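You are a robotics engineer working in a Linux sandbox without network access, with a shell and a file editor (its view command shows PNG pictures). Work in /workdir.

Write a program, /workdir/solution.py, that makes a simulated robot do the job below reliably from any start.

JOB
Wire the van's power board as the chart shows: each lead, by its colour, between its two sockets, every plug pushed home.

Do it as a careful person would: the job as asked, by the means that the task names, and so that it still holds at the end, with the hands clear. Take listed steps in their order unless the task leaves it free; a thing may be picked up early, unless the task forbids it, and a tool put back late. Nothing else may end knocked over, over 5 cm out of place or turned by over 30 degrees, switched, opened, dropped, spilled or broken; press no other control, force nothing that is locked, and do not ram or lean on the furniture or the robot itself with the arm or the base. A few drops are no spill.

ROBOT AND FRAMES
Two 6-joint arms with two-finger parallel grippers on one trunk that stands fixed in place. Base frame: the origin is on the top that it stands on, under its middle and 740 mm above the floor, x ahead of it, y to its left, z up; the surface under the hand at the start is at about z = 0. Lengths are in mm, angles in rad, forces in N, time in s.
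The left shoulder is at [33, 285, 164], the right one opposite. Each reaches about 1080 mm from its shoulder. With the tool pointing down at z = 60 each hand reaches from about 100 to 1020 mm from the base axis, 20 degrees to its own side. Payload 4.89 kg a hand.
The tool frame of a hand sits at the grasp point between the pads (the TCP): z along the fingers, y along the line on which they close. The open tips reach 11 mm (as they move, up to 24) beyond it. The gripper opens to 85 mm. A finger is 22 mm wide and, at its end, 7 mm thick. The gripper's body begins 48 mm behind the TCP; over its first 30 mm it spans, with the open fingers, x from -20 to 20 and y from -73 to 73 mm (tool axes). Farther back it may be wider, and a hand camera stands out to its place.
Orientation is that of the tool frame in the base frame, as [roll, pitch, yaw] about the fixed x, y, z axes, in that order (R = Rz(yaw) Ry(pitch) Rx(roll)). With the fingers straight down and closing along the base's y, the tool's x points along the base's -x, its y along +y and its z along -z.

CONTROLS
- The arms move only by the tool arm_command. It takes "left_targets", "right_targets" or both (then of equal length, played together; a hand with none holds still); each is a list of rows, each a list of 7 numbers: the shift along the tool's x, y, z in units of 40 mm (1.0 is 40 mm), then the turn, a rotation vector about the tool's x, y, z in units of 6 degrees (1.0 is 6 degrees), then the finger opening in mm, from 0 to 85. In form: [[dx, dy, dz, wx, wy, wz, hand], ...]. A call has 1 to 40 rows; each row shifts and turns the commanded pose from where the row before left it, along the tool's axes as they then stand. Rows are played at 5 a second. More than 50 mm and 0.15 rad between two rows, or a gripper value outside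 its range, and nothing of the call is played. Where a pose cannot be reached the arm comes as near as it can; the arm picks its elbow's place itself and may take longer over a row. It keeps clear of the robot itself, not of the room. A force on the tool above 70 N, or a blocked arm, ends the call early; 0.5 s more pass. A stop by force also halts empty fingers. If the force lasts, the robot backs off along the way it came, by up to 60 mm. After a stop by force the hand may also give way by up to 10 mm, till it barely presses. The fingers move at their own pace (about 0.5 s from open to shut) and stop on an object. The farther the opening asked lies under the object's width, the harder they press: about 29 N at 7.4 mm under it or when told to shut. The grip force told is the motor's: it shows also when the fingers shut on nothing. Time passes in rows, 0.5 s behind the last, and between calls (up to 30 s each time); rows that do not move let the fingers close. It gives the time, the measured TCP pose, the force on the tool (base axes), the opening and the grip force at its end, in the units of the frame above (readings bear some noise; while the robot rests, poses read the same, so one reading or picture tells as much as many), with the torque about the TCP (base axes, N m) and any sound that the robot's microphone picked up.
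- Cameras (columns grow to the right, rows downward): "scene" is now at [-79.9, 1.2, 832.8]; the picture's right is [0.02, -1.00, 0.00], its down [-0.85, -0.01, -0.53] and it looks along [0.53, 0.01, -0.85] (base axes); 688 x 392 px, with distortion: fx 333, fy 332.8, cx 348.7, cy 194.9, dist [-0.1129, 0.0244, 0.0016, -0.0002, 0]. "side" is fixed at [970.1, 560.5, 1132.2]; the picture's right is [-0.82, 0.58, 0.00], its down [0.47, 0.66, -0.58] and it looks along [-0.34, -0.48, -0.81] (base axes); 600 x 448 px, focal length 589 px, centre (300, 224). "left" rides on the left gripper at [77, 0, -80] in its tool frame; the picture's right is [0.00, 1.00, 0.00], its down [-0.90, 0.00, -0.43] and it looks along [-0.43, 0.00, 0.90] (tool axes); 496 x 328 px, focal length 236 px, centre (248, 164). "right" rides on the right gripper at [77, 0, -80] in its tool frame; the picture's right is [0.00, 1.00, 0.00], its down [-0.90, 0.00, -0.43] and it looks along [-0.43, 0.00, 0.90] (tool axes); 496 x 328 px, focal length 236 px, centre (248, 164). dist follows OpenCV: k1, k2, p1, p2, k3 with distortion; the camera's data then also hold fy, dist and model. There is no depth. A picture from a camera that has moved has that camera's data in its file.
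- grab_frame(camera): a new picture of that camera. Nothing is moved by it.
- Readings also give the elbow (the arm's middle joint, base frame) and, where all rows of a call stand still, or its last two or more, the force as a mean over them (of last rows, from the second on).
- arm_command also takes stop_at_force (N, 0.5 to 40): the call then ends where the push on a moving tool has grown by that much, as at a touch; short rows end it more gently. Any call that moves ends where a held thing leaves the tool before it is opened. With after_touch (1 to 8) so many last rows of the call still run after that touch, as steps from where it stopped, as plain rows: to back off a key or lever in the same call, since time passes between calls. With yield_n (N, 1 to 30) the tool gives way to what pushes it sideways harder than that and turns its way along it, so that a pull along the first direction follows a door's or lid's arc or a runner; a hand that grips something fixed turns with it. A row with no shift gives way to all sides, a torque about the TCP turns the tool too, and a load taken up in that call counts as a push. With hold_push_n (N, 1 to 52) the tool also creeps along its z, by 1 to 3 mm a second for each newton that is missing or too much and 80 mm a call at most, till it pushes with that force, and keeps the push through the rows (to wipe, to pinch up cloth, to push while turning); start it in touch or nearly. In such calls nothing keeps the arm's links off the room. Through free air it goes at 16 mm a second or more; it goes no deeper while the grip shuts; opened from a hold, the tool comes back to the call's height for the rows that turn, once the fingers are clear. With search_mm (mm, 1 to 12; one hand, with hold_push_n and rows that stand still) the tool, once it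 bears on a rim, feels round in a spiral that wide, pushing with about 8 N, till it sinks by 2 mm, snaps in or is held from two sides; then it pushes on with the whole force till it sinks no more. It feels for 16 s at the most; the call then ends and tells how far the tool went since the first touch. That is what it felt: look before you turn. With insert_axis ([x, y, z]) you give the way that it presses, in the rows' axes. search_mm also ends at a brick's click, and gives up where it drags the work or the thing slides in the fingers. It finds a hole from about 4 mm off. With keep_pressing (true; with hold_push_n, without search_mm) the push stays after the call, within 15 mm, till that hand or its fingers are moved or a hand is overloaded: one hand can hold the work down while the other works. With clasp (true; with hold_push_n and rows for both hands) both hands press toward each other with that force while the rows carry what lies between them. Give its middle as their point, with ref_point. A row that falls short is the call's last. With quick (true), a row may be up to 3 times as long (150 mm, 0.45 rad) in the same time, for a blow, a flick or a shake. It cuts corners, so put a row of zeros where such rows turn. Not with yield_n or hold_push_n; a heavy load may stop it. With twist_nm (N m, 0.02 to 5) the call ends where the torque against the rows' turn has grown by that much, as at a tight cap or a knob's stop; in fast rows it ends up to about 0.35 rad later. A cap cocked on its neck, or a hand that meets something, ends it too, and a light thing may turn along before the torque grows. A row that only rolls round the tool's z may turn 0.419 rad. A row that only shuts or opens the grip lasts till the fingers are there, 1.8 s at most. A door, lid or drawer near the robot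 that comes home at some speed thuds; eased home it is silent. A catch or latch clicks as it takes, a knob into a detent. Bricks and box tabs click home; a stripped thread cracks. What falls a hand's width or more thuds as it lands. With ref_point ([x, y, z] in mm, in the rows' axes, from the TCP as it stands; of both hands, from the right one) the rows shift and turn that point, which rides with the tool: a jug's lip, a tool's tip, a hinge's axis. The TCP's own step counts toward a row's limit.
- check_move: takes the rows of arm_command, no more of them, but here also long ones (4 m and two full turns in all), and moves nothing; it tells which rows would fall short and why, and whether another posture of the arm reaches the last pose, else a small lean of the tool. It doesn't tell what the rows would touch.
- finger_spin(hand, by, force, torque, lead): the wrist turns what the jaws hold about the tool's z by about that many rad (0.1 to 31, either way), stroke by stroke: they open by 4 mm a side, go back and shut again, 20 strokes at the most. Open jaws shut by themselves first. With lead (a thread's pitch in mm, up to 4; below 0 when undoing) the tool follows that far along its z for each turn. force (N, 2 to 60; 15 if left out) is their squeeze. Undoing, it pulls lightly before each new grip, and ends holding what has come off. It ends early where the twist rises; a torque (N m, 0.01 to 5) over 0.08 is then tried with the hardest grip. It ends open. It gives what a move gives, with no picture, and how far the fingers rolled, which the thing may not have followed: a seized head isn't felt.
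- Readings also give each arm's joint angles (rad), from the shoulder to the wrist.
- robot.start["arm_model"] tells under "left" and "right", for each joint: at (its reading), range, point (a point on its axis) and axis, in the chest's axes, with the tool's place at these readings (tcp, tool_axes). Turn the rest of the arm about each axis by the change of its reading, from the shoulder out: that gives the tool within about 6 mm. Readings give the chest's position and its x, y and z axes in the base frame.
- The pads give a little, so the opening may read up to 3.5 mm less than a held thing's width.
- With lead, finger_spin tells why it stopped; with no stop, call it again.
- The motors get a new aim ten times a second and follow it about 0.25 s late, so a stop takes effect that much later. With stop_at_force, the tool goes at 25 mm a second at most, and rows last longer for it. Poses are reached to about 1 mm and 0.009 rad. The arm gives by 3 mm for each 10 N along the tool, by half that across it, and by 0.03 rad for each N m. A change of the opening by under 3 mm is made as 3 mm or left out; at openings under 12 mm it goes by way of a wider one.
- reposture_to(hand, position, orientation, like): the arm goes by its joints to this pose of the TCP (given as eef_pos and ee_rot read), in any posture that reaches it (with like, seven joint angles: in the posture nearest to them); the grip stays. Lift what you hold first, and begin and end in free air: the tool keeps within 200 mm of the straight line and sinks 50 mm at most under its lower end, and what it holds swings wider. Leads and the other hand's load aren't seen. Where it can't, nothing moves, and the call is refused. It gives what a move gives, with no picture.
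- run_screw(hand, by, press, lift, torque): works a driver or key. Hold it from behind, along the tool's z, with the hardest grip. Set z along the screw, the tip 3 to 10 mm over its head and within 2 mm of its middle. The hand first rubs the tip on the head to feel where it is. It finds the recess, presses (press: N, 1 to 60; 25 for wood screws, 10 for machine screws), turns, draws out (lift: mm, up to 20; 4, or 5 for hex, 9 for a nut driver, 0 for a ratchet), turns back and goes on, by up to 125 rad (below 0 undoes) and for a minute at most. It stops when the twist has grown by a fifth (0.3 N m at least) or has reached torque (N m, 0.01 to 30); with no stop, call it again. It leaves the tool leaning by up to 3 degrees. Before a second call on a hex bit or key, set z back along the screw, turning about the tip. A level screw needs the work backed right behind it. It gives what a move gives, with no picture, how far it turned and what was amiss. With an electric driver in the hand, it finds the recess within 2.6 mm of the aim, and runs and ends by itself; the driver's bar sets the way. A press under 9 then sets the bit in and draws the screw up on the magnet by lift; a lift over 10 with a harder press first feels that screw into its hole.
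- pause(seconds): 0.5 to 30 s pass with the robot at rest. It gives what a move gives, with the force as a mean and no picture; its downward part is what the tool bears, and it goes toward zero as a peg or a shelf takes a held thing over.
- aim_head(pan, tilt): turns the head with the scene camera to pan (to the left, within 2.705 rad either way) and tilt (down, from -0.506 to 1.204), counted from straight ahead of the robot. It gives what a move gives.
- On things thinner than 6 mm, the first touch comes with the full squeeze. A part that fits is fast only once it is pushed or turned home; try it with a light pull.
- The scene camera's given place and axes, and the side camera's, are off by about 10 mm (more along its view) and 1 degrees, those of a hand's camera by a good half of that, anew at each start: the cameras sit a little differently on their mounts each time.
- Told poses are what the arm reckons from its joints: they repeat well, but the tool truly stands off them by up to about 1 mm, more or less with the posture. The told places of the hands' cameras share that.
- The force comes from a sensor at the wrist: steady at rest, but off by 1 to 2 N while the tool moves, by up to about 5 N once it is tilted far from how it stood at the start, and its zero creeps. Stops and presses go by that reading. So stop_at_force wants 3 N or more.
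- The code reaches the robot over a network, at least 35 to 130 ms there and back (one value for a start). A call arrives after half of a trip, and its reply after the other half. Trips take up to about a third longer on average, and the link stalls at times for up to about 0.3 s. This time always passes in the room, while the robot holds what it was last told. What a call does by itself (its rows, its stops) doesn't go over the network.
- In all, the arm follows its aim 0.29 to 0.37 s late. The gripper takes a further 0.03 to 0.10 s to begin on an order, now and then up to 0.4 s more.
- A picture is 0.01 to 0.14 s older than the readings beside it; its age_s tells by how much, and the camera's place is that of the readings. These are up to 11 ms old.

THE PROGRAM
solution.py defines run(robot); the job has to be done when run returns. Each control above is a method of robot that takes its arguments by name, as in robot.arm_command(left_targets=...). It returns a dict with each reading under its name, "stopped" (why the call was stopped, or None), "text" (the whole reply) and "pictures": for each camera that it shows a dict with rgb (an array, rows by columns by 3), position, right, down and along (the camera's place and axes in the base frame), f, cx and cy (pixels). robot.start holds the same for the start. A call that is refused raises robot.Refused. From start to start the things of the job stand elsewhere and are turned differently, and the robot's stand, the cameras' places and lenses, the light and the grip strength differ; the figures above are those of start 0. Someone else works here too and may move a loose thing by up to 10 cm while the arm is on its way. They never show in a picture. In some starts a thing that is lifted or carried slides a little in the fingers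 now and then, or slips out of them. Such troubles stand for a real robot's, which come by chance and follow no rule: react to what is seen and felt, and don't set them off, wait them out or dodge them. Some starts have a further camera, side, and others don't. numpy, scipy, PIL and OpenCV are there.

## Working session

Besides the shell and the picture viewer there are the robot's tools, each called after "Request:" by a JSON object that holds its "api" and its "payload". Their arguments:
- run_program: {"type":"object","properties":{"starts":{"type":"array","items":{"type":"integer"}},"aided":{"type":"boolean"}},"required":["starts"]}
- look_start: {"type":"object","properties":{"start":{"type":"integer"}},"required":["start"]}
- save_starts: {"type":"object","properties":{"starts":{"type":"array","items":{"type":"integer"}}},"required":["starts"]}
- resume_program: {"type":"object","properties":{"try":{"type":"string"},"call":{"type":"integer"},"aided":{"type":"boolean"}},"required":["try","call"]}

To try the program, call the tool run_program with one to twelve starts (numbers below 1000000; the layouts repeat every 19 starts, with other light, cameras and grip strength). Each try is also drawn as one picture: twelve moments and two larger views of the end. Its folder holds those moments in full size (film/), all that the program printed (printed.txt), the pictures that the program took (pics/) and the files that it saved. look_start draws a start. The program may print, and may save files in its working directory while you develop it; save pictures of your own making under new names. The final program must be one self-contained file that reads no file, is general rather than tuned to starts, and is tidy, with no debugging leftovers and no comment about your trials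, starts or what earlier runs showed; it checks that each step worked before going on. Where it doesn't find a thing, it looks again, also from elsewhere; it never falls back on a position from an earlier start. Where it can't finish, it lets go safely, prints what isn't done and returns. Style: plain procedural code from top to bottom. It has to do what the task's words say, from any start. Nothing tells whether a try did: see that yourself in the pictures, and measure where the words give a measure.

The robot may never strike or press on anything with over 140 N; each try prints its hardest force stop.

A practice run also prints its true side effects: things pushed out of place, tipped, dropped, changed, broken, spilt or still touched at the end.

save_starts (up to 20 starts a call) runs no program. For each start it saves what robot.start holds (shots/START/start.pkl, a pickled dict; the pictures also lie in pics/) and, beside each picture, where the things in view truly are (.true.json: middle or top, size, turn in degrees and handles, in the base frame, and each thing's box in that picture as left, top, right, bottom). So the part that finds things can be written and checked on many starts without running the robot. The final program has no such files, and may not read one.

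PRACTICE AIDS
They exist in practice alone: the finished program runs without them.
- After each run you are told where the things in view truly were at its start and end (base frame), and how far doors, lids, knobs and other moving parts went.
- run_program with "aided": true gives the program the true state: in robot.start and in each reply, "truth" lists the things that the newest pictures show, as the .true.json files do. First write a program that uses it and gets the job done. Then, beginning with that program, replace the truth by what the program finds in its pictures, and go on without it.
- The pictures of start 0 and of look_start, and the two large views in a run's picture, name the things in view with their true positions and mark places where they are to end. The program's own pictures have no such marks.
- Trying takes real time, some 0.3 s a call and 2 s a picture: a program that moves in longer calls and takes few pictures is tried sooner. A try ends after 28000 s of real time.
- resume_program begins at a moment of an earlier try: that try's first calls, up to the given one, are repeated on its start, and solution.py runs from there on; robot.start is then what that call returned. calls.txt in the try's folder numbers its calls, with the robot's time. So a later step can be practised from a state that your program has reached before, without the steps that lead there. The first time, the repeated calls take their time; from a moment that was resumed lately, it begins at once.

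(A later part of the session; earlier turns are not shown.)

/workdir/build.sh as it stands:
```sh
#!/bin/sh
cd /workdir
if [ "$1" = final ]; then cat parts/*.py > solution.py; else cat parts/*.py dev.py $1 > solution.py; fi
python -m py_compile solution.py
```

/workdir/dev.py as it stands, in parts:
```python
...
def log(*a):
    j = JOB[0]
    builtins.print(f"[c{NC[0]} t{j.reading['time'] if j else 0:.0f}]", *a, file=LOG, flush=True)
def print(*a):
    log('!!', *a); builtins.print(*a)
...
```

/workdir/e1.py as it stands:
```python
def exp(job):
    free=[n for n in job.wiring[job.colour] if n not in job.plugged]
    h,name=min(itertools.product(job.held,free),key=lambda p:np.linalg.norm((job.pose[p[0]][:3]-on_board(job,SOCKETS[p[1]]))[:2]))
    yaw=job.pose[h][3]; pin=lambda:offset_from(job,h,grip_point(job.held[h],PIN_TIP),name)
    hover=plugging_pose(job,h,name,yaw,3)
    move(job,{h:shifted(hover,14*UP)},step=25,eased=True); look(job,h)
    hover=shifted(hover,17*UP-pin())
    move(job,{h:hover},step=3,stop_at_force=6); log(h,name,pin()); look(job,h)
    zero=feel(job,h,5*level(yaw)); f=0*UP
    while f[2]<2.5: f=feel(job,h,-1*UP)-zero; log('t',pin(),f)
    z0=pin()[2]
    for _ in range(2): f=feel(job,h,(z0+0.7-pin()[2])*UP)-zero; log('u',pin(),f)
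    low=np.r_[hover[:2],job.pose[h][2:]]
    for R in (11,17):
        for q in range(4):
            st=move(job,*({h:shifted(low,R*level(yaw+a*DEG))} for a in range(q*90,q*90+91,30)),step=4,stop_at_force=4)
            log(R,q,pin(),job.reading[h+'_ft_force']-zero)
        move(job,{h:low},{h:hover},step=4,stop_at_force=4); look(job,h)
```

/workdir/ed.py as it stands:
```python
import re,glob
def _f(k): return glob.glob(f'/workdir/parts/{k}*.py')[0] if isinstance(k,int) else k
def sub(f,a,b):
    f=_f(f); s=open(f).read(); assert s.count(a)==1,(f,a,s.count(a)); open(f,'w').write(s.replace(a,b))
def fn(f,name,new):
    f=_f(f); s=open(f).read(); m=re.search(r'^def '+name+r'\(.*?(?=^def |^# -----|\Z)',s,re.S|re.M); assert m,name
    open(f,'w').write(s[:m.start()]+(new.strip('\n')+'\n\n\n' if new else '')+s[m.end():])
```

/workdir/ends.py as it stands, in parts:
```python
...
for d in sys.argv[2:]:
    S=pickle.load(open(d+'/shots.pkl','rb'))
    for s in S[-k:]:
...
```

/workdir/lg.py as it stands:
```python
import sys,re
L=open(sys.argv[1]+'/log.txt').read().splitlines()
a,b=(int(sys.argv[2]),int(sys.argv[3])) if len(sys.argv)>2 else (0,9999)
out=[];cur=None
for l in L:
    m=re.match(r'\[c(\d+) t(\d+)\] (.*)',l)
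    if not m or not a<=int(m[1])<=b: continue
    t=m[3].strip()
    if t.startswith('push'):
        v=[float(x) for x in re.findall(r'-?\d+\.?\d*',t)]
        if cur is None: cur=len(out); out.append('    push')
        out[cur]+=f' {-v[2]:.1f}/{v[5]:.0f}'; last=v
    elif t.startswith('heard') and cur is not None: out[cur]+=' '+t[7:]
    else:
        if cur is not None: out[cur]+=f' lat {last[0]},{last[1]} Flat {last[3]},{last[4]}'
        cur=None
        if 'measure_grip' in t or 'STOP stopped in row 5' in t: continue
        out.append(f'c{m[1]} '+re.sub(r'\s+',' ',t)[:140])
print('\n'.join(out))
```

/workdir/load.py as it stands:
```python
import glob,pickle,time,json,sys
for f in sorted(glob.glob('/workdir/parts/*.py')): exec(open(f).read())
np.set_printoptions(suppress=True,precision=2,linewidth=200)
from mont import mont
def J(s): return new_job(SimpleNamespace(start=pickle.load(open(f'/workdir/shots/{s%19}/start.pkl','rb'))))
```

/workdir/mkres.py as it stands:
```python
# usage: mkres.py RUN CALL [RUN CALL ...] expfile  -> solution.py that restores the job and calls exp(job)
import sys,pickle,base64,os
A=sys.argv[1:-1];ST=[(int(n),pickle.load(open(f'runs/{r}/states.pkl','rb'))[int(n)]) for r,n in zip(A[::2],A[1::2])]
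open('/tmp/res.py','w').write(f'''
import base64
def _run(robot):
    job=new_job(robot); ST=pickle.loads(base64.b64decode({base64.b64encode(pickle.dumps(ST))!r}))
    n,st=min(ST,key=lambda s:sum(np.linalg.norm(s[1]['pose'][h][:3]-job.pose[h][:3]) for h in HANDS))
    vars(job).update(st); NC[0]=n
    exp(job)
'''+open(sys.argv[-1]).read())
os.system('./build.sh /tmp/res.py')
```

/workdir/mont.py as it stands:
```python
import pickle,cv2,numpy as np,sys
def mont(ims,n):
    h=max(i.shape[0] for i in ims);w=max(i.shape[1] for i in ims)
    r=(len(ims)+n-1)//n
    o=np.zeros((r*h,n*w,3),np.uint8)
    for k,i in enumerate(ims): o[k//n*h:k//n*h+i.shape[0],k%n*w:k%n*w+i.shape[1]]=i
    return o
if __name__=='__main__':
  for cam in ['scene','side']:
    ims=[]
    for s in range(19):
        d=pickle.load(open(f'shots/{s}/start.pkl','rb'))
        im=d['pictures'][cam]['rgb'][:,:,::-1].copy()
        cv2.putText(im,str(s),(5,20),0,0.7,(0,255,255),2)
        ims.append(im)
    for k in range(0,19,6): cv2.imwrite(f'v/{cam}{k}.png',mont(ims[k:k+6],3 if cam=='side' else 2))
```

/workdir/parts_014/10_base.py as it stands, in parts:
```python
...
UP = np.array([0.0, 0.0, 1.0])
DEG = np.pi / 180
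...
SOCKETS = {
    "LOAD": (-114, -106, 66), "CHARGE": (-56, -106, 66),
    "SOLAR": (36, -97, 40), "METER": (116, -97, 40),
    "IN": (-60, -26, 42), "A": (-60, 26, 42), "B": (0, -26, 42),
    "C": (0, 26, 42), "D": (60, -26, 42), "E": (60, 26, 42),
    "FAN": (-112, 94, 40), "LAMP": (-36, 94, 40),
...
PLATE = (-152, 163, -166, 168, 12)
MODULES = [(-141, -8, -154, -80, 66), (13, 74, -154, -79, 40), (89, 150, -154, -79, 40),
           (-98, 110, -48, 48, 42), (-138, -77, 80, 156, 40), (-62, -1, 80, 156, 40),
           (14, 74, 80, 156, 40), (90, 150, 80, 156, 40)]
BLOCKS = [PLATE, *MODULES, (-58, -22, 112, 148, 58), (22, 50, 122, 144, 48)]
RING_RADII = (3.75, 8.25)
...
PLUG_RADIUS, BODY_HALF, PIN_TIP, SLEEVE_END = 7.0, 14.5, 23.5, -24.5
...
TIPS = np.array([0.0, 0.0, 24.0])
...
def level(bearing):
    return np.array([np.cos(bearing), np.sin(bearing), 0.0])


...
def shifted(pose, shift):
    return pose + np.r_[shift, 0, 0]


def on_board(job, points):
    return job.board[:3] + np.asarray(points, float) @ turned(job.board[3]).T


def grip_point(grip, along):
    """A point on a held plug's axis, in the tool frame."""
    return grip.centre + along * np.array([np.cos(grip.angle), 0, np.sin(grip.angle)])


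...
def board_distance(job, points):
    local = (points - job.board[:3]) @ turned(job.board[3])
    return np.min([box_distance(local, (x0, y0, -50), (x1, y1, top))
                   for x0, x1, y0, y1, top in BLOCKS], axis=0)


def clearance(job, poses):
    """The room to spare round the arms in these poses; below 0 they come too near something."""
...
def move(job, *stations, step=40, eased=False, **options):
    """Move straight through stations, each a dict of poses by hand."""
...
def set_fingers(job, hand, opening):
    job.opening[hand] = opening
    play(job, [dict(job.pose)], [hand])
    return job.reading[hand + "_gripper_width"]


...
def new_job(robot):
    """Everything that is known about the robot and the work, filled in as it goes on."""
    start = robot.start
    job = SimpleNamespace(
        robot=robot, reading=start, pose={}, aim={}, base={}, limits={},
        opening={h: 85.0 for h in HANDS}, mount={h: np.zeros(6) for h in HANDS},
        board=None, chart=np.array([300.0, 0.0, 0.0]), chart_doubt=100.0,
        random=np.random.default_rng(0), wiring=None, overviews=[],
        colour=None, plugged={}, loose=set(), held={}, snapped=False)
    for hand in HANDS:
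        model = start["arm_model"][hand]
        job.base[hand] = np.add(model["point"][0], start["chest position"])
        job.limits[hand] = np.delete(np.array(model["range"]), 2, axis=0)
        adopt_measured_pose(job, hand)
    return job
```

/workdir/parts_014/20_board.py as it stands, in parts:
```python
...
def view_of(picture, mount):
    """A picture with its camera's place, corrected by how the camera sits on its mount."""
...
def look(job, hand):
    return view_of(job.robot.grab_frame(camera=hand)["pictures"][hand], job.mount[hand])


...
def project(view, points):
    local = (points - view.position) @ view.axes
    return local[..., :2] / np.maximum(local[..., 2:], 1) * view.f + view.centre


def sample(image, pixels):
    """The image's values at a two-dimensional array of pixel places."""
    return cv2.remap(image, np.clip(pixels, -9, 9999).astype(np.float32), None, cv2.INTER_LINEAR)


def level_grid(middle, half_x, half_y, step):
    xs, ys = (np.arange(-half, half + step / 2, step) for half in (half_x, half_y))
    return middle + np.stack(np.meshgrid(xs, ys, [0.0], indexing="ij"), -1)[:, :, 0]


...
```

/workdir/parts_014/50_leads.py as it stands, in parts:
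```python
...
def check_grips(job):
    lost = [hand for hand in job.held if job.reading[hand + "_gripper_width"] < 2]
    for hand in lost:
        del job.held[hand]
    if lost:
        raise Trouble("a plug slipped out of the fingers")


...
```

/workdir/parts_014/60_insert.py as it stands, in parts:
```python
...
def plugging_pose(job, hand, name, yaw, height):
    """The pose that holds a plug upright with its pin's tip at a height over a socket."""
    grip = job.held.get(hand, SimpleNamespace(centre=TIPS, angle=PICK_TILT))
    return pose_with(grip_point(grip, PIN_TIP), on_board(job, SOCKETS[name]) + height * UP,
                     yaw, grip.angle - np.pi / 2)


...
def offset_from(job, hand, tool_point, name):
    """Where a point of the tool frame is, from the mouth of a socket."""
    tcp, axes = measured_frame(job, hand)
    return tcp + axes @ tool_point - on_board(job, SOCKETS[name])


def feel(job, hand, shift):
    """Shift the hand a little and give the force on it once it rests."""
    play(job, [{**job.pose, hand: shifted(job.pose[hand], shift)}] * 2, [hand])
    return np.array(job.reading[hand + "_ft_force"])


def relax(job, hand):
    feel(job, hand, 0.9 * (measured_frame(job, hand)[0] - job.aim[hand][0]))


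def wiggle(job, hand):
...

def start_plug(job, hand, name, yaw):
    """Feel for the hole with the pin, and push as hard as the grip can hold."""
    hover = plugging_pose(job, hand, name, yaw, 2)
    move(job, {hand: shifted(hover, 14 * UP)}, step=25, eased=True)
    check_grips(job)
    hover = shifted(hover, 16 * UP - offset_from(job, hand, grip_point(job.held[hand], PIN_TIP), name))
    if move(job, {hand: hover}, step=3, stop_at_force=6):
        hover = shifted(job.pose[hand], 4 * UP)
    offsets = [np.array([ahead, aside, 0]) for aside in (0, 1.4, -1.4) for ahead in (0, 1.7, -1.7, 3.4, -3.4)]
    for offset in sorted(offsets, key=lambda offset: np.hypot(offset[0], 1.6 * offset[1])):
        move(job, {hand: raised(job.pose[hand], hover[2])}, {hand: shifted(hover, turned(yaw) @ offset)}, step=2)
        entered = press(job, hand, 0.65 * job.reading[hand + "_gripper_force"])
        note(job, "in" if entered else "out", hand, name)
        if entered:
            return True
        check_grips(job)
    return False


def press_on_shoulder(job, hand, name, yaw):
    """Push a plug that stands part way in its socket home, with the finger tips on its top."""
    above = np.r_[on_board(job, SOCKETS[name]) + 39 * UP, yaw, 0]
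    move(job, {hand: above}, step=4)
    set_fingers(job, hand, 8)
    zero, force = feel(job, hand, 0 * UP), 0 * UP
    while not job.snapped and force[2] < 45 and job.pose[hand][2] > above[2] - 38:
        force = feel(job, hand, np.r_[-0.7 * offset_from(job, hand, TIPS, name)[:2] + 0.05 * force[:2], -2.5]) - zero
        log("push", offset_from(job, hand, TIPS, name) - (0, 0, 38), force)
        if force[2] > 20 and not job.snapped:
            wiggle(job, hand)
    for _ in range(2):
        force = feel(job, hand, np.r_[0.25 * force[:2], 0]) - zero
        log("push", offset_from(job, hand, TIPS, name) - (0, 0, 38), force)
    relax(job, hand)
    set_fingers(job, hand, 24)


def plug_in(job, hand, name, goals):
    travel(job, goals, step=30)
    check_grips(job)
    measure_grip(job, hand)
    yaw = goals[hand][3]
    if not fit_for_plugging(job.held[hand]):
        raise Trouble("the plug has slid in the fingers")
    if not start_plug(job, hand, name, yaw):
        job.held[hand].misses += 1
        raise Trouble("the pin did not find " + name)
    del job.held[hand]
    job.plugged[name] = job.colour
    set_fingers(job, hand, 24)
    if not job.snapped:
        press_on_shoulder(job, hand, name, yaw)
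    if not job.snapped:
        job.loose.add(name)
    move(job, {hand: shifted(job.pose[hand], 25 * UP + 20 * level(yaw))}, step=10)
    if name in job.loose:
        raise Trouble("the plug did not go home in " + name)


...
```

View /workdir/v/a.png

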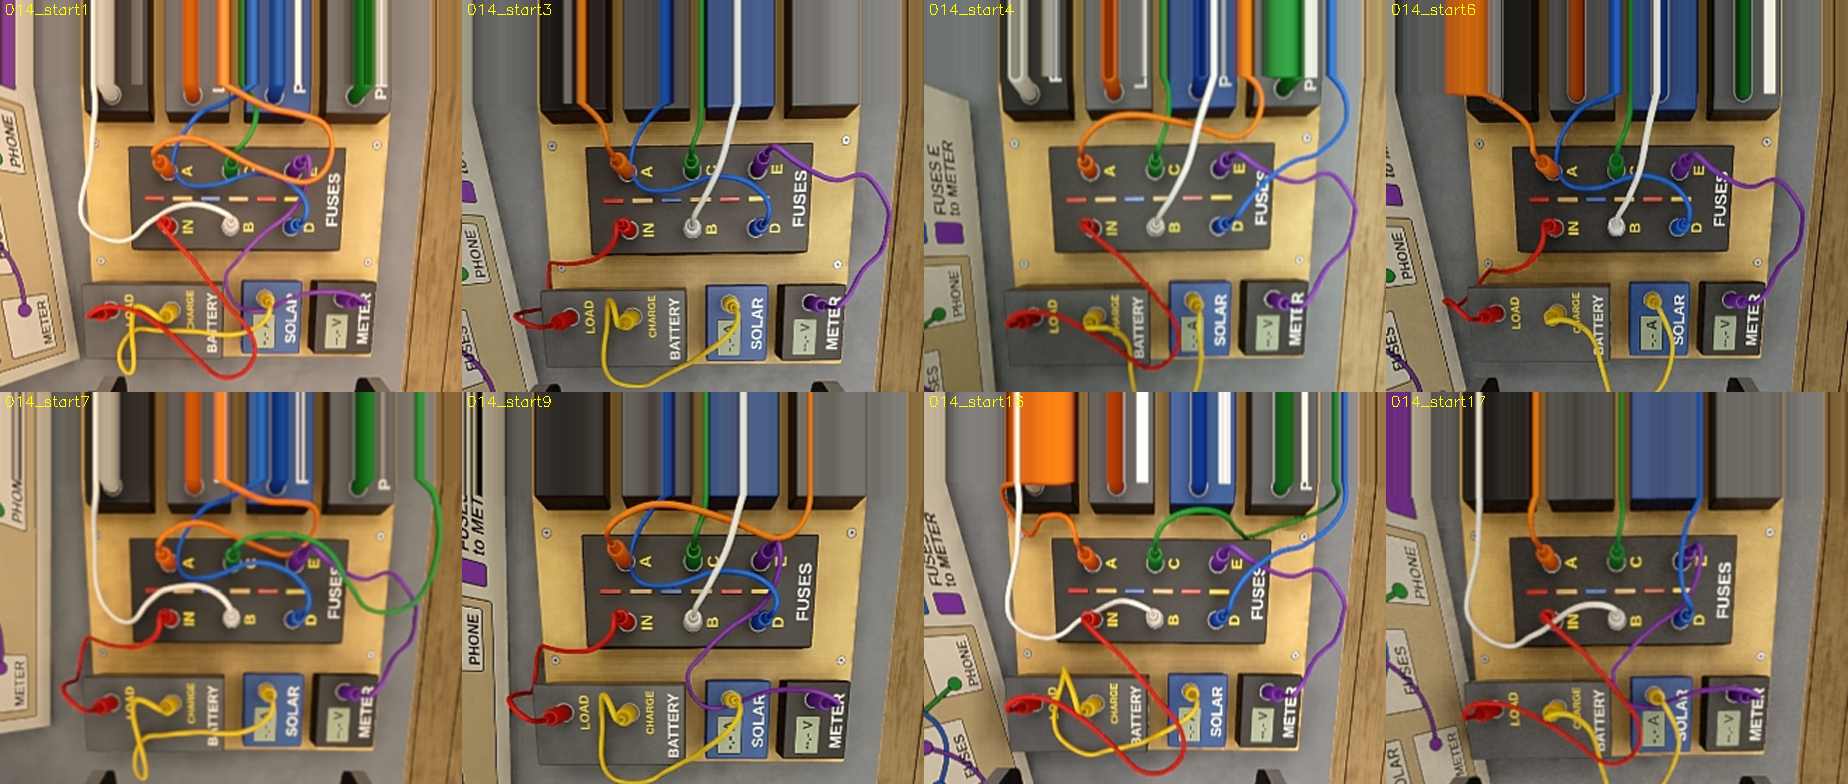

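```bash
cd /workdir && cat > flop.py <<'E'
exec(open('load.py').read())
for d in sorted(glob.glob(sys.argv[1])):
    S=pickle.load(open(d+'/shots.pkl','rb'));print(d[5:])
    for c in sys.argv[2:]:
        o=[];last=None;t0=None
        for i,s in enumerate(S):
            job=SimpleNamespace(**s['job'])
            if not job.wiring or not all(n in job.plugged for n in job.wiring[c]): continue
            if t0 is None: t0=s['last']['time']
            mid=on_board(job,np.mean([SOCKETS[n] for n in job.wiring[c]],0))*(1,1,0)
            for t in s['truth'] or []:
                if t['name']==c+' lead':
                    p=np.array(t['centre'])-mid
                    if last is None or np.linalg.norm(p-last)>12: o.append(f"t{s['last']['time']-t0:.0f}:{p.round().astype(int).tolist()}".replace(' ','')); last=p
        print('  ',c,' '.join(o))
E
python flop.py 'runs/014_start[3469]' green blue yellow orange white red; python - <<'E'
import pickle
S=pickle.load(open('/workdir/runs/014_start3/shots.pkl','rb'))
print([t for t in S[-1]['truth'] if 'lead' in t['name']][:2]); print([t['name'] for t in S[-1]['truth']])
E
```

```text
014_start3
   green t0:[-23,39,74]
   blue t0:[-49,0,76]
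   yellow t0:[-26,-27,86]
   orange t0:[-43,31,75]
   white t0:[41,23,117]
   red t0:[-36,-9,69]
014_start4
   green t0:[-18,39,74]
   blue t0:[54,21,80]
   yellow t0:[11,-53,92]
   orange t0:[61,3,93]
   white t0:[42,26,114]
   red t0:[48,-29,98]
014_start6
   green t0:[-19,39,74]
   blue t0:[-50,0,76]
   yellow t0:[18,-47,86]
   orange t0:[-47,27,75]
   white t0:[38,19,123]
   red t0:[-34,-10,73]
014_start9
   green t0:[-20,40,75]
   blue t0:[-47,-1,76]
   yellow t0:[-24,-25,87]
   orange t0:[60,-6,96]
   white t0:[42,25,114]
   red t0:[-36,-2,70]
[{'name': 'red lead', 'centre': [366.0, -25.0, 69.0], 'corners': [[336.0, -13.0, 14.0], [337.0, -51.0, 36.0], [428.0, 13.0, 100.0], [429.0, 24.0, 79.0]], 'top_z': 128.0}, {'name': 'yellow lead', 'centre': [453.0, -79.0, 86.0], 'corners': [[411.0, -118.0, 64.0], [483.0, -98.0, 81.0], [525.0, -47.0, 78.0], [420.0, -38.0, 102.0]], 'top_z': 126.0}]
['red lead', 'red plug', 'red plug', 'yellow lead', 'yellow plug', 'yellow plug', 'orange lead', 'orange plug', 'orange plug', 'white lead', 'white plug', 'white plug', 'green lead', 'green plug', 'green plug', 'blue lead']
```

```bash
cd /workdir && cat > ends.py <<'E'
# ends.py SHOTINDEX runs.. : board seen from above, rectified at z=45 -> v/a.png (x up, y left)
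exec(open('load.py').read())
ims=[]
k=int(sys.argv[1])
for d in sys.argv[2:]:
    S=pickle.load(open(d+'/shots.pkl','rb'))
    s=S[k]
    job=SimpleNamespace(**s['job']);v=view_of(s['pic'],job.mount[s['cam']])
    g=level_grid(on_board(job,(0,0,45)),200,200,.9)[::-1,::-1]
    im=sample(v.rgb,project(v,g))[:,:,::-1].copy()
    cv2.putText(im,d[5:],(4,14),0,.5,(0,255,255),1);ims.append(im)
cv2.imwrite('v/a.png',mont(ims,4))
E
python ends.py -2 runs/014_start{1,3,4,7,8,13,16,17}
```

```text
(no output)
```

View /workdir/v/a.png

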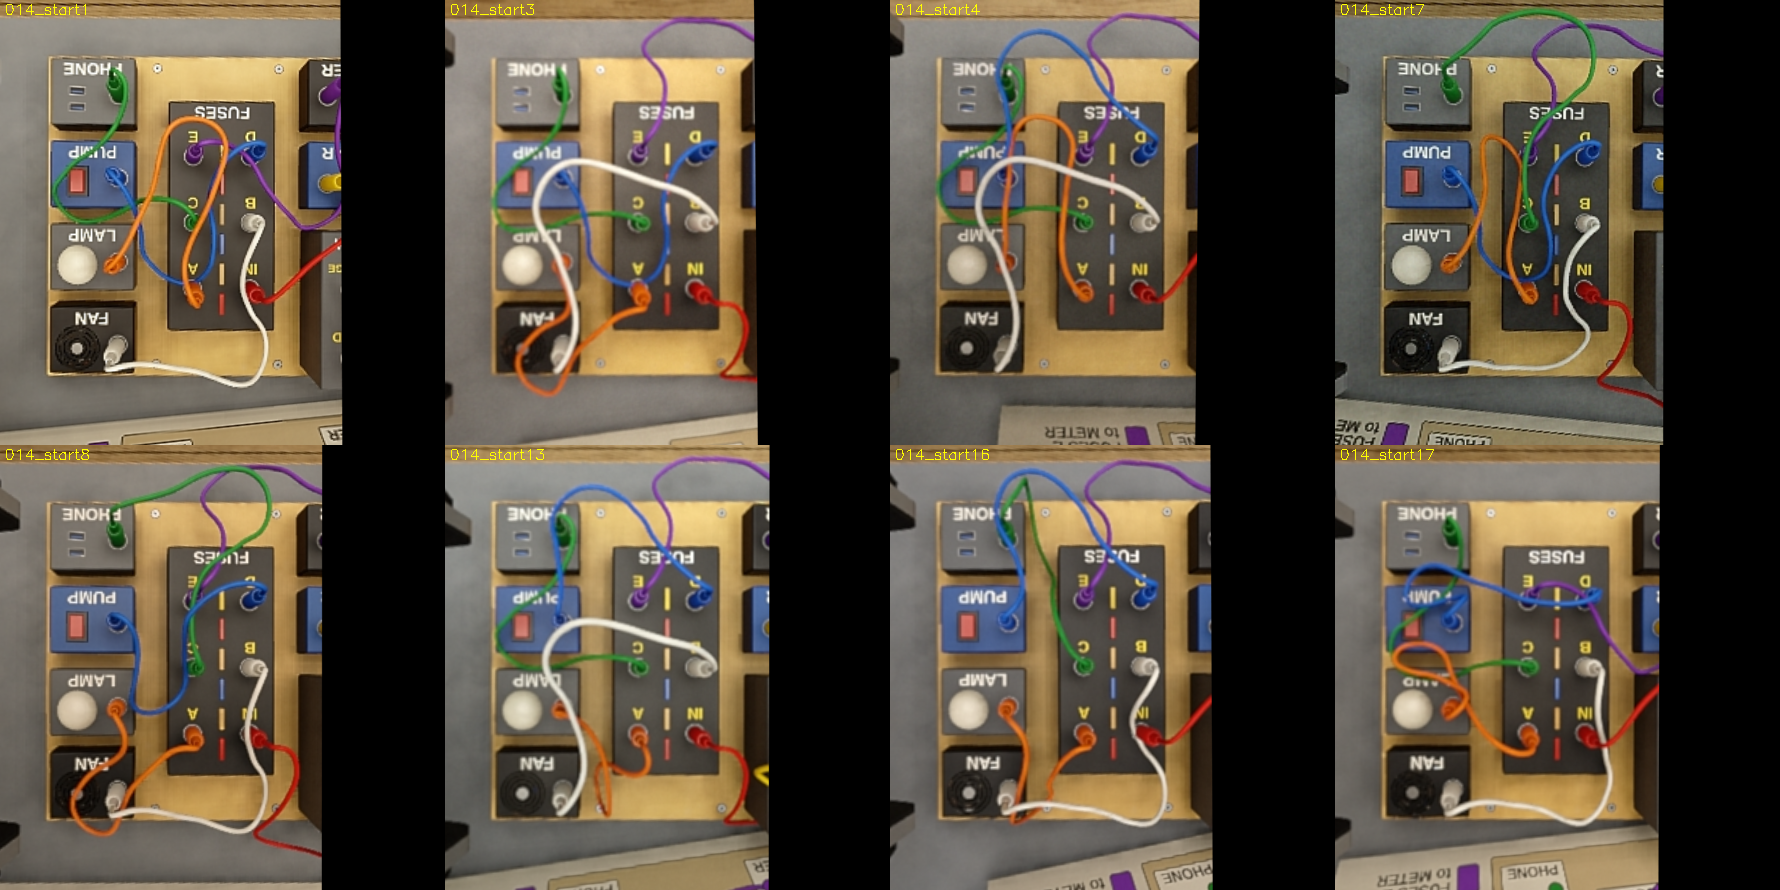

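```bash
cd /workdir
grep -n "plug_in orange right A" -A45 runs/014_start1/log.txt | cut -c1-150 | sed -n 1,48p
```

```text
177:[c339 t665] plug_in orange right A shot 56
178-[c341 t667]    true-believed grip right [-0.4 -0.3 -0.6] tilt 1 shot 56
179-[c342 t667]    true-believed grip left [ 0.7 -0.2 -0.2] tilt 2 shot 57
180-[c342 t667]    seen-believed [ 0.4  0.  -0.4] pin [-0.1  0.  -0.1] angle 60>62 [54.3 61.7]
181-[c347 t676] push [0. 0. 0.] [0.4 0.  0. ]
182-[c348 t677] push [0. 0. 0.] [ 1.6 -0.1  0.9]
183-[c349 t678] push [0. 0. 0.] [ 0.8 -0.1  3.2]
184-[c350 t680] push [ 0.   0.  -1.2] [-0.1 -0.3  6. ]
185-[c351 t681] push [ 0.   0.  -1.7] [-0.1 -0.1  7.3]
186-[c352 t682] push [ 0.   0.  -2.3] [0.2 0.  8.1]
187-[c353 t683] push [ 0.   0.  -2.8] [-0.7 -0.4 11.3]
188-[c354 t684] push [ 0.   0.  -3.1] [-1.3 -0.6 13.8]
189-[c355 t685] push [ 0.   0.  -3.9] [-1.6 -1.  16.6]
190-[c356 t687] push [ 0.   0.  -4.3] [-1.4 -0.7 17.8]
191-[c357 t688] push [ 0.   0.  -5.8] [-1.7  0.8 20.4]
192-[c358 t689]    in [ 0.  -1.2 -6.8] F [0.7 2.8 4.6] w 14.0
193-[c359 t690] press_on_shoulder orange right A shot 58
194-[c363 t696] push [-0.2 -0.7 -1.8] [ 0.4 -0.4 -0.1]
195-[c364 t697] push [-0.2 -0.7 -3.7] [0.1 0.1 0.7]
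196-[c365 t698] push [-0.1  0.4 -5.6] [ 0.5 -1.   2.5]
197-[c366 t699] push [ 0.4  0.3 -6.3] [-0.7  0.3  7.2]
198-[c367 t700] push [ 0.8  0.5 -6.4] [-0.1  0.  11.4]
199-[c368 t702] push [ 0.9  0.5 -6.6] [-0.7 -0.7 18.3]
200-[c369 t703] push [ 0.5 -0.1 -8. ] [ 0.   0.2 20.1]
201-[c371 t709] push [ 0.   0.4 -8.1] [-2.3  0.  25. ]
202-[c373 t715] push [ 0.1  0.5 -8.3] [-3.7 -1.1 30.4]
203-[c375 t721] push [-0.3  0.4 -8.9] [-5.7 -2.3 37.6]
204-[c377 t726]    heard: snap
205-[c377 t726]    STOP stopped in row 2 (right hand): the force on the tool passed its limit at 100 N ( ['f', 'press_on_shoulder']
206-[c377 t727] push [-0.1 -0.3 -7.7] [-1.2 -0.4  3.3]
207-[c378 t728] push [-0.1 -0.3 -7.7] [-1.1 -0.5  3.4]
208-[c379 t730] push [-0.1 -0.3 -7.7] [-1.  -0.6  3.2]
209-[c383 t741] plug_in orange left LAMP shot 58
210-[c385 t743]    true-believed grip left [ 0.2 -0.2 -0.9] tilt 1 shot 58
211-[c386 t743]    seen-believed [ 0.3 -0.  -0.8] pin [ 0.7  0.  -1. ] angle 59>58 [48.  55.3]
212-[c391 t752] push [0. 0. 0.] [0.3 0.1 0.3]
213-[c392 t753] push [0. 0. 0.] [-0.3  0.   1.7]
214-[c393 t754] push [0. 0. 0.] [-0.1  2.2  3.1]
215-[c394 t755] push [ 0.   0.  -0.8] [-0.7  0.4  4. ]
216-[c395 t756] push [ 0.   0.  -1.6] [-0.4  0.   5. ]
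217-[c396 t758] push [ 0.   0.  -2.4] [-1.   0.2  8.7]
218-[c397 t759] push [ 0.   0.  -3.2] [-1.2  0.3 10.6]
219-[c398 t760] push [ 0.   0.  -3.9] [-1.7  0.  12.9]
220-[c399 t761] push [ 0.   0.  -5.8] [-1.4 -0.4 11.6]
221-[c400 t761]    heard: snap
222-[c400 t762] push [ 0.  0. -7.] [ 0.9 -1.  11.8]
```

```bash
cd /workdir && python - <<'E'
exec(open('ed.py').read())
sub(10,'''BLOCKS = [PLATE, *MODULES, (-58, -22, 112, 148, 58), (22, 50, 122, 144, 48)]''',
'''BLOCKS = [PLATE, *MODULES, (-58, -22, 112, 148, 58), (22, 50, 122, 144, 48), (-82, 94, -2, 2, 45)]''')
sub(10,'''colour=None, plugged={}, loose=set(), held={}, snapped=False)''','''colour=None, plugged={}, loose=set(), held={}, snapped=False,
        retries={name: 0 for name in SOCKETS})''')
sub(60,'''def start_plug(job, hand, name, yaw):''','''def sweep_socket(job, hand, name, hover):
    """Circle with the pin just over the board, to push aside cables that the plug would pinch."""
    foot, stations = on_board(job, SOCKETS[name]) + 9 * UP, []
    for bearing in hover[3] + np.arange(-180, 181, 30) * DEG:
        shifts = [radius * level(bearing) for radius in range(26 if job.retries[name] else 18, 0, -2)]
        stations += [{hand: shifted(hover, shift)} for shift in shifts
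                     if board_distance(job, foot + shift) > PLUG_RADIUS + 0.5
                     and clearance(job, {hand: shifted(hover, shift)}) > 0][:1]
    if move(job, *stations, {hand: hover}, step=5, stop_at_force=5):
        move(job, {hand: shifted(job.pose[hand], 4 * UP)}, {hand: shifted(hover, 4 * UP)}, step=5)


def start_plug(job, hand, name, yaw):''')
sub(60,'''    hover = plugging_pose(job, hand, name, yaw, 2)
    move(job, {hand: shifted(hover, 14 * UP)}, step=25, eased=True)
    check_grips(job)
    hover = shifted(hover, 16 * UP - offset_from(job, hand, grip_point(job.held[hand], PIN_TIP), name))
    if move(job, {hand: hover}, step=3, stop_at_force=6):
        hover = shifted(job.pose[hand], 4 * UP)
''','''    move(job, {hand: plugging_pose(job, hand, name, yaw, 16)}, step=25, eased=True)
    check_grips(job)
    pin = offset_from(job, hand, grip_point(job.held[hand], PIN_TIP), name)
    hover = shifted(job.pose[hand], 1.5 * UP - pin)
    if move(job, {hand: hover}, step=3, stop_at_force=6):
        hover = shifted(job.pose[hand], 3 * UP)
    sweep_socket(job, hand, name, hover)
''')
sub(60,'''    while not job.snapped and force[2] < 45 and''','''    limit = 45 if job.retries[name] > 1 else 28
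    while not job.snapped and force[2] < limit and''')
sub(60,'''    for _ in range(2):
        force = feel(job, hand, np.r_[0.25 * force[:2], 0]) - zero
        log("push", offset_from(job, hand, TIPS, name) - (0, 0, 38), force)
''','''    for _ in range(2):
        force = feel(job, hand, np.r_[0.25 * force[:2], 0]) - zero
        log("push", offset_from(job, hand, TIPS, name) - (0, 0, 38), force)
''')
E
grep -n "FAN" -A40 runs/014_start7/log.txt | cut -c1-120 | sed -n 1,50p; grep -h -B3 -A3 "heard: snap" runs/013_start8/log.txt | cut -c1-100 | head -30
```

```text
259:[c455 t878] plug_in white left FAN shot 64
260-[c457 t880]    true-believed grip left [-0.8  0.1 -0.2] tilt 1 shot 64
261-[c458 t880]    seen-believed [-14.2  -0.   -5.8] pin [-20.    0.   -3.5] angle 61>76 [39.8 45. ]
262-[c458 t880] !! white lead: the plug has slid in the fingers
263-[c458 t880] unplug white B shot 66
264-[c458 t880] pull_out white right B shot 66
265-[c463 t891]    grasp right width 13.2 32.7 at [490.3 -72.8  56.1] [240. -30.] err [-1.1 -1.7 -3.1] [ 0.1 -2.  -2.5]
266-[c465 t894] push [ 1.6  0.5 -2.6] [ 1.4 -0.1 -5.1]
267-[c466 t895] push [ 1.7  0.4 -2.6] [  2.9   3.4 -12.1]
268-[c467 t896] push [ 1.7  0.5 -2.5] [  3.8   0.7 -17.1]
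269-[c468 t897] push [1.7 0.8 0.5] [  1.   -0.5 -16. ]
270-[c469 t897]    heard: pop
271-[c469 t898] push [1.3 1.8 9.5] [-2.8  2.1 -0.4]
272-[c470 t900] push [ 1.5  1.8 12.5] [-3.6  2.3  0. ]
273-[c471 t901] push [ 0.4  1.9 14.3] [-3.8  2.5 -0.3]
274-[c472 t902] push [ 0.3  3.  17.3] [-4.1  2.8 -0.5]
275-[c473 t903] push [-0.9  2.6 19.1] [-3.4  3.3 -1.5]
276-[c474 t904] push [-0.6  3.7 22.1] [-3.8  2.7 -1.3]
277-[c475 t912] let_hang white left shot 66
278-[c480 t922] take_free_plug white shot 66
279-[c484 t926]    hangs [-17.9  -6.8  16.8] [ 21.2 -30.5] [68.6 52.8]
280-[c486 t936]    hangs [0.1 0.1 0.1] [ 20.7 -30.5] [68.6 52.4 69.3]
281-[c488 t939]    grasp left width 13.2 32.9 at [ 469.7 -306.1  226.5] [ 90. -63.] err [-1.2 -0.2 -4.4] [-1.2 -0.2 -4.5
282-[c489 t943] plug_in white right B shot 69
283-[c491 t945]    true-believed grip right [-0.7  0.6 -0.7] tilt 0 shot 69
284-[c491 t945]    true-believed grip left [-2.4 -0.5  3. ] tilt 6 shot 69
285-[c492 t945]    true-believed grip left [-2.4 -0.5  3. ] tilt 6 shot 70
286-[c492 t945]    seen-believed [-2.5 -0.   2.6] pin [-0.9  0.   1.6] angle 60>55 [40.9 38.1]
287-[c497 t953] push [0. 0. 0.] [-0.6  0.   0.1]
288-[c498 t955] push [0. 0. 0.] [ 0.2 -0.2  1.1]
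289-[c499 t956] push [0. 0. 0.] [ 2.  -1.5  3.5]
290-[c500 t957] push [ 0.   0.  -0.5] [ 2.  -1.1  4.8]
291-[c501 t958] push [ 0.  0. -1.] [-1.  -0.3  7.6]
292-[c502 t959] push [ 0.  0. -2.] [ 0.2 -0.3  9.1]
293-[c503 t960] push [ 0.   0.  -2.5] [-2.4 -0.6 12.5]
294-[c504 t962] push [ 0.  0. -3.] [-0.8 -0.6 14.4]
295-[c505 t963] push [ 0.   0.  -3.6] [-0.9 -0.6 17.1]
296-[c506 t964] push [ 0.   0.  -5.6] [-1.1 -0.5 16.1]
297-[c507 t964]    heard: snap
298-[c507 t965] push [ 0.   0.  -7.6] [-1.5 -0.8 16.1]
299-[c508 t966] push [ 0.   0.  -7.9] [ 0.9 -0.6 17.6]
--
301:[c512 t978] plug_in white left FAN shot 71
302-[c514 t981]    true-believed grip left [-1.  -0.   2.5] tilt 4 shot 71
303-[c515 t981]    true-believed grip left [-1.  -0.   2.5] tilt 4 shot 72
304-[c515 t981]    seen-believed [-1.8 -0.   4.6] pin [-2.4  0.   5. ] angle 62>64 [47.2 35.3]
305-[c520 t990] push [0. 0. 0.] [ 0.3 -0.7  0.2]
306-[c521 t991] push [0. 0. 0.] [ 0.  -0.7  1.6]
307-[c522 t992] push [0. 0. 0.] [-0.7 -0.4  2.9]
308-[c523 t993] push [ 0.   0.  -1.1] [-1.3  2.4  4.4]
[c188 t320] p tips [-1.9 -0.8 32.3] z [-0.7 -0.2] F [ 0.3  2.  29.3] T [32. 33. 11.] w 9.5
[c189 t320] [(array([ 2.2, -2.2, 19.4]), 7)]
[c191 t322] w(1.5, 0) tips [-0.4 -0.7 29.4] z [-0.4  0. ] F [-0.5  1.6 23.6] T [-36.  87.  10.] w 9.
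[c192 t322]    heard: snap
[c192 t323] w(-3, 0) tips [-1.  -0.5 29.2] z [-0.1 -0.2] F [ 6.3  1.2 24.1] T [-23.  78.  39.] w 9.5
[c193 t324] w(1.5, 0) tips [-1.  -0.4 29.1] z [-0.3 -0.2] F [ 4.3  2.  23.9] T [-34.  81.  20.] w 9.
[c194 t325] w(0, 1.5) tips [-0.9 -0.1 29.1] z [-0.3 -0.4] F [ 4.  -0.9 23.8] T [-50. 102.  29.] w 9.
```

```bash
cd /workdir && python - <<'E'
exec(open('ed.py').read())
sub(60,'''    if not job.snapped:
        press_on_shoulder(job, hand, name, yaw)
    if not job.snapped:
        job.loose.add(name)
''','''    if not job.snapped:
        press_on_shoulder(job, hand, name, yaw)
    if not sits_flush(job, look(job, hand), name) or not job.snapped:
        job.loose.add(name)
        job.retries[name] += 1
''')
sub(60,'''    above = np.r_[on_board(job, SOCKETS[name]) + 39 * UP, yaw, 0]
''','''    before, above = job.pose[hand], np.r_[on_board(job, SOCKETS[name]) + 39 * UP, yaw, 0]
''')
sub(60,'''    relax(job, hand)
    set_fingers(job, hand, 24)
''','''    relax(job, hand)
    set_fingers(job, hand, 24)
    move(job, {hand: before}, step=4)
''')
open('parts/40_plugs.py','a').write('''def sits_flush(job, view, name):
    return True


''')
E
cat > e1.py <<'E'
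SWEEP=0
def exp(job):
    global sweep_socket, measure_grip
    if not SWEEP: sweep_socket=lambda *a:None
    measure_grip=lambda *a:None
    free=[n for n in job.wiring[job.colour] if n not in job.plugged]
    h,name=min(itertools.product(job.held,free),key=lambda p:np.linalg.norm((job.pose[p[0]][:3]-on_board(job,SOCKETS[p[1]]))[:2]))
    try: plug_in(job,h,name,dict(job.pose))
    except Trouble as t: print(t)
E
python mkres.py 014_start9 262 014_start3 380 014_start16 501 e1.py
```

```text
(no output)
```

Request:
{"api": "resume_program", "payload": {"try": "014_start3", "call": 380, "aided": true}}

```text
start 3: the program ran to its end; ended at 769 s after 35 calls; force stops 1, the hardest at 86 N; side effects: pw orange lead b is still touched; picture: runs/018_start3/film.png
truly, at the start (base frame, mm): red lead middle [547.0, 391.0, 3.0]; red plug middle [575.0, 286.0, 7.0], turned 3.0 degrees; red plug middle [531.0, 283.0, 7.0], turned -176.0 degrees; yellow lead middle [286.0, 409.0, 3.0]; yellow plug middle [355.0, 325.0, 7.0], turned -152.0 degrees; yellow plug middle [316.0, 304.0, 7.0], turned 27.0 degrees; orange lead middle [636.0, -316.0, 3.0]; orange plug middle [633.0, -208.0, 7.0], turned -166.0 degrees; orange plug middle [590.0, -218.0, 7.0], turned 12.0 degrees; white lead middle [623.0, 411.0, 3.0]; white plug middle [667.0, 311.0, 7.0], turned 11.0 degrees; white plug middle [623.0, 302.0, 7.0], turned -166.0 degrees; green lead middle [382.0, -300.0, 3.0]; green plug middle [435.0, -205.0, 7.0], turned -18.0 degrees; green plug middle [393.0, -192.0, 7.0], turned 164.0 degrees; blue lead middle [504.0, -330.0, 3.0]
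truly, at the end (base frame, mm): red lead middle [547.0, 391.0, 3.0]; red plug middle [575.0, 286.0, 7.0], turned 3.0 degrees; red plug middle [531.0, 283.0, 7.0], turned -176.0 degrees; yellow lead middle [453.0, -79.0, 86.0]; yellow plug middle [525.0, -47.0, 55.0], turned 4.0 degrees; yellow plug middle [432.0, -57.0, 82.0], turned 78.0 degrees; orange lead middle [440.0, 134.0, 227.0]; orange plug middle [428.0, 76.0, 60.0], turned -102.0 degrees; orange plug middle [471.0, 170.0, 311.0], turned 118.0 degrees; white lead middle [623.0, 411.0, 3.0]; white plug middle [667.0, 311.0, 7.0], turned 11.0 degrees; white plug middle [623.0, 302.0, 7.0], turned -166.0 degrees; green lead middle [524.0, 150.0, 74.0]; green plug middle [489.0, 76.0, 57.0], turned -120.0 degrees; green plug middle [605.0, 144.0, 55.0], turned 97.0 degrees; blue lead middle [491.0, 84.0, 75.0]
```

Request:
{"api": "resume_program", "payload": {"try": "014_start9", "call": 262, "aided": true}}

```text
start 9: the program ran to its end; ended at 554 s after 38 calls; force stops 0; side effects: pw yellow lead b is still touched; picture: runs/019_start9/film.png
truly, at the start (base frame, mm): red lead middle [506.0, 398.0, 3.0]; red plug middle [561.0, 304.0, 7.0], turned 18.0 degrees; red plug middle [520.0, 289.0, 7.0], turned -161.0 degrees; yellow lead middle [264.0, 372.0, 3.0]; yellow plug middle [313.0, 274.0, 7.0], turned -165.0 degrees; yellow plug middle [270.0, 263.0, 7.0], turned 14.0 degrees; orange lead middle [607.0, -285.0, 3.0]; orange plug middle [640.0, -182.0, 7.0], turned 174.0 degrees; orange plug middle [597.0, -177.0, 7.0], turned -7.0 degrees; white lead middle [614.0, 395.0, 3.0]; white plug middle [653.0, 294.0, 7.0], turned 9.0 degrees; white plug middle [609.0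, 287.0, 7.0], turned -169.0 degrees; green lead middle [415.0, -274.0, 3.0]; green plug middle [421.0, -165.0, 7.0], turned 8.0 degrees; green plug middle [378.0, -171.0, 7.0], turned -170.0 degrees; blue lead middle [503.0, -320.0, 3.0]
truly, at the end (base frame, mm): red lead middle [506.0, 398.0, 3.0]; red plug middle [561.0, 304.0, 7.0], turned 18.0 degrees; red plug middle [520.0, 289.0, 7.0], turned -161.0 degrees; yellow lead middle [543.0, -102.0, 226.0]; yellow plug middle [525.0, -46.0, 58.0], turned 8.0 degrees; yellow plug middle [566.0, -145.0, 312.0], turned 56.0 degrees; orange lead middle [607.0, -285.0, 3.0]; orange plug middle [640.0, -182.0, 7.0], turned 174.0 degrees; orange plug middle [597.0, -177.0, 7.0], turned -7.0 degrees; white lead middle [614.0, 395.0, 3.0]; white plug middle [653.0, 294.0, 7.0], turned 9.0 degrees; white plug middle [609.0, 287.0, 7.0], turned -169.0 degrees; green lead middle [527.0, 150.0, 74.0]; green plug middle [489.0, 76.0, 57.0], turned -120.0 degrees; green plug middle [606.0, 143.0, 55.0], turned 97.0 degrees; blue lead middle [492.0, 83.0, 76.0]
```

Request:
{"api": "resume_program", "payload": {"try": "014_start16", "call": 501, "aided": true}}

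```text
start 16: the program ran to its end; ended at 1070 s after 43 calls; force stops 0; side effects: pw red lead a is still touched; picture: runs/020_start16/film.png
truly, at the start (base frame, mm): red lead middle [551.0, 282.0, 3.0]; red plug middle [554.0, 173.0, 7.0], turned -11.0 degrees; red plug middle [510.0, 181.0, 7.0], turned 170.0 degrees; yellow lead middle [241.0, 244.0, 3.0]; yellow plug middle [302.0, 153.0, 7.0], turned -158.0 degrees; yellow plug middle [261.0, 137.0, 7.0], turned 21.0 degrees; orange lead middle [524.0, -396.0, 3.0]; orange plug middle [601.0, -319.0, 7.0], turned 150.0 degrees; orange plug middle [563.0, -294.0, 7.0], turned -35.0 degrees; white lead middle [647.0, 330.0, 3.0]; white plug middle [630.0, 223.0, 7.0], turned -21.0 degrees; white plug middle [589.0, 238.0, 7.0], turned 161.0 degrees; green lead middle [359.0, -411.0, 3.0]; green plug middle [406.0, -313.0, 7.0], turned -14.0 degrees; green plug middle [363.0, -302.0, 7.0], turned 168.0 degrees; blue lead middle [501.0, -442.0, 4.0]
truly, at the end (base frame, mm): red lead middle [481.0, -125.0, 223.0]; red plug middle [468.0, -170.0, 312.0], turned 20.0 degrees; red plug middle [430.0, -77.0, 59.0], turned -59.0 degrees; yellow lead middle [447.0, -163.0, 92.0]; yellow plug middle [525.0, -146.0, 55.0], turned 4.0 degrees; yellow plug middle [433.0, -156.0, 82.0], turned 81.0 degrees; orange lead middle [396.0, 18.0, 66.0]; orange plug middle [429.0, -24.0, 57.0], turned -142.0 degrees; orange plug middle [453.0, 44.0, 55.0], turned 55.0 degrees; white lead middle [405.0, -47.0, 73.0]; white plug middle [377.0, 44.0, 55.0], turned -61.0 degrees; white plug middle [489.0, -76.0, 57.0], turned 82.0 degrees; green lead middle [581.0, 13.0, 66.0]; green plug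 middle [605.0, 44.0, 55.0], turned 90.0 degrees; green plug middle [490.0, -23.0, 57.0], turned -54.0 degrees; blue lead middle [589.0, 4.0, 87.0]
the plug did not go home in IN
```

```bash
cd /workdir && for r in runs/018* runs/019* runs/020*; do echo $r; python lg.py $r; done; sed -i 's/SWEEP=0/SWEEP=1/' e1.py; python mkres.py 014_start9 262 014_start3 380 014_start16 501 e1.py
```

```text
runs/018_start3
c380 plug_in orange right A shot 0
    push -0.0/0 -0.0/1 -0.0/3 1.3/5 1.8/6 2.7/8 3.2/10 4.1/12 4.2/14 5.4/15 6.0/16 6.3/19 lat 0.0,0.0 Flat -1.1,-0.9
c397 in [-1.7 -1.4 -8.6] F [9. 9.4 4.6] w 13.1
c398 press_on_shoulder orange right A shot 0
    push 3.4/0 5.9/2 7.5/3 7.8/8 8.0/14 8.5/18 snap lat 0.7,0.5 Flat -1.8,0.4
c408 STOP stopped in row 2 (right hand): the force on the tool passed its limit at 86 N (t ['f', 'press_on_shoulder']
    push 8.2/3 8.2/4 8.2/3 lat 0.5,1.0 Flat -1.6,0.3
c415 END real 92
runs/019_start9
c262 plug_in yellow left SOLAR shot 0
    push -0.0/1 -0.0/2 -0.0/3 1.1/5 1.9/6 2.5/8 3.3/11 3.7/12 4.5/15 5.6/16 5.8/20 5.8/22 5.9/26 lat 0.0,0.0 Flat -2.4,-0.4
c280 in [ 0.5 -0.3 -5.7] F [-1.4 -0.2 9.1] w 12.8
c281 press_on_shoulder yellow left SOLAR shot 0
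    push 2.0/1 3.5/2 5.0/4 5.9/8 7.1/11 7.7/14 8.2/20 8.7/24 snap 8.5/25 8.5/24 lat 0.9,0.6 Flat -1.1,1.5
c300 END real 107
runs/020_start16
c501 plug_in red left IN shot 0
    push -0.0/2 -0.0/3 0.6/6 1.5/8 2.5/10 2.7/11 3.4/15 3.9/16 4.2/19 4.7/22 6.4/20 6.4/24 7.5/25 8.9/25 10.7/25 11.7/25 lat 0.0,0.0 Flat 1.7,-1.0
c522 in [ 0.7 -1.8 -12.2] F [ 0. -1.2 8.5] w 13.9
c523 press_on_shoulder red left IN shot 0
    push 3.4/2 5.1/4 6.5/6 6.7/11 7.3/16 7.4/20 7.8/24 8.3/28 8.8/29 8.8/28 lat 0.0,-1.2 Flat -1.4,-1.1
c540 STOP stopped in row 2 (left hand): the held thing left the tool; the commanded pose i ['press_on_shoulder', 'relax']
c544 !! the plug did not go home in IN
c544 END real 139
```

Request:
{"api": "resume_program", "payload": {"try": "014_start3", "call": 380, "aided": true}}

```text
start 3: the program ran to its end; ended at 778 s after 35 calls; force stops 0; side effects: pw orange lead b is still touched; picture: runs/021_start3/film.png
truly, at the start (base frame, mm): red lead middle [547.0, 391.0, 3.0]; red plug middle [575.0, 286.0, 7.0], turned 3.0 degrees; red plug middle [531.0, 283.0, 7.0], turned -176.0 degrees; yellow lead middle [286.0, 409.0, 3.0]; yellow plug middle [355.0, 325.0, 7.0], turned -152.0 degrees; yellow plug middle [316.0, 304.0, 7.0], turned 27.0 degrees; orange lead middle [636.0, -316.0, 3.0]; orange plug middle [633.0, -208.0, 7.0], turned -166.0 degrees; orange plug middle [590.0, -218.0, 7.0], turned 12.0 degrees; white lead middle [623.0, 411.0, 3.0]; white plug middle [667.0, 311.0, 7.0], turned 11.0 degrees; white plug middle [623.0, 302.0, 7.0], turned -166.0 degrees; green lead middle [382.0, -300.0, 3.0]; green plug middle [435.0, -205.0, 7.0], turned -18.0 degrees; green plug middle [393.0, -192.0, 7.0], turned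 164.0 degrees; blue lead middle [504.0, -330.0, 3.0]
truly, at the end (base frame, mm): red lead middle [547.0, 391.0, 3.0]; red plug middle [575.0, 286.0, 7.0], turned 3.0 degrees; red plug middle [531.0, 283.0, 7.0], turned -176.0 degrees; yellow lead middle [453.0, -79.0, 86.0]; yellow plug middle [525.0, -47.0, 55.0], turned 4.0 degrees; yellow plug middle [432.0, -57.0, 82.0], turned 78.0 degrees; orange lead middle [441.0, 133.0, 227.0]; orange plug middle [428.0, 75.0, 59.0], turned -106.0 degrees; orange plug middle [471.0, 170.0, 311.0], turned 118.0 degrees; white lead middle [623.0, 411.0, 3.0]; white plug middle [667.0, 311.0, 7.0], turned 11.0 degrees; white plug middle [623.0, 302.0, 7.0], turned -166.0 degrees; green lead middle [524.0, 150.0, 74.0]; green plug middle [489.0, 76.0, 57.0], turned -120.0 degrees; green plug middle [605.0, 144.0, 55.0], turned 97.0 degrees; blue lead middle [491.0, 88.0, 75.0]
```

Request:
{"api": "resume_program", "payload": {"try": "014_start9", "call": 262, "aided": true}}

```text
start 9: the program ran to its end; ended at 532 s after 19 calls; force stops 0; side effects: pw yellow lead b is still touched; picture: runs/022_start9/film.png
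truly, at the start (base frame, mm): red lead middle [506.0, 398.0, 3.0]; red plug middle [561.0, 304.0, 7.0], turned 18.0 degrees; red plug middle [520.0, 289.0, 7.0], turned -161.0 degrees; yellow lead middle [264.0, 372.0, 3.0]; yellow plug middle [313.0, 274.0, 7.0], turned -165.0 degrees; yellow plug middle [270.0, 263.0, 7.0], turned 14.0 degrees; orange lead middle [607.0, -285.0, 3.0]; orange plug middle [640.0, -182.0, 7.0], turned 174.0 degrees; orange plug middle [597.0, -177.0, 7.0], turned -7.0 degrees; white lead middle [614.0, 395.0, 3.0]; white plug middle [653.0, 294.0, 7.0], turned 9.0 degrees; white plug middle [609.0, 287.0, 7.0], turned -169.0 degrees; green lead middle [415.0, -274.0, 3.0]; green plug middle [421.0, -165.0, 7.0], turned 8.0 degrees; green plug middle [378.0, -171.0, 7.0], turned -170.0 degrees; blue lead middle [503.0, -320.0, 3.0]
truly, at the end (base frame, mm): red lead middle [506.0, 398.0, 3.0]; red plug middle [561.0, 304.0, 7.0], turned 18.0 degrees; red plug middle [520.0, 289.0, 7.0], turned -161.0 degrees; yellow lead middle [544.0, -103.0, 225.0]; yellow plug middle [525.0, -47.0, 55.0], turned 8.0 degrees; yellow plug middle [566.0, -145.0, 312.0], turned 56.0 degrees; orange lead middle [607.0, -285.0, 3.0]; orange plug middle [640.0, -182.0, 7.0], turned 174.0 degrees; orange plug middle [597.0, -177.0, 7.0], turned -7.0 degrees; white lead middle [614.0, 395.0, 3.0]; white plug middle [653.0, 294.0, 7.0], turned 9.0 degrees; white plug middle [609.0, 287.0, 7.0], turned -169.0 degrees; green lead middle [527.0, 150.0, 74.0]; green plug middle [489.0, 76.0, 57.0], turned -120.0 degrees; green plug middle [606.0, 143.0, 55.0], turned 97.0 degrees; blue lead middle [492.0, 83.0, 76.0]
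```

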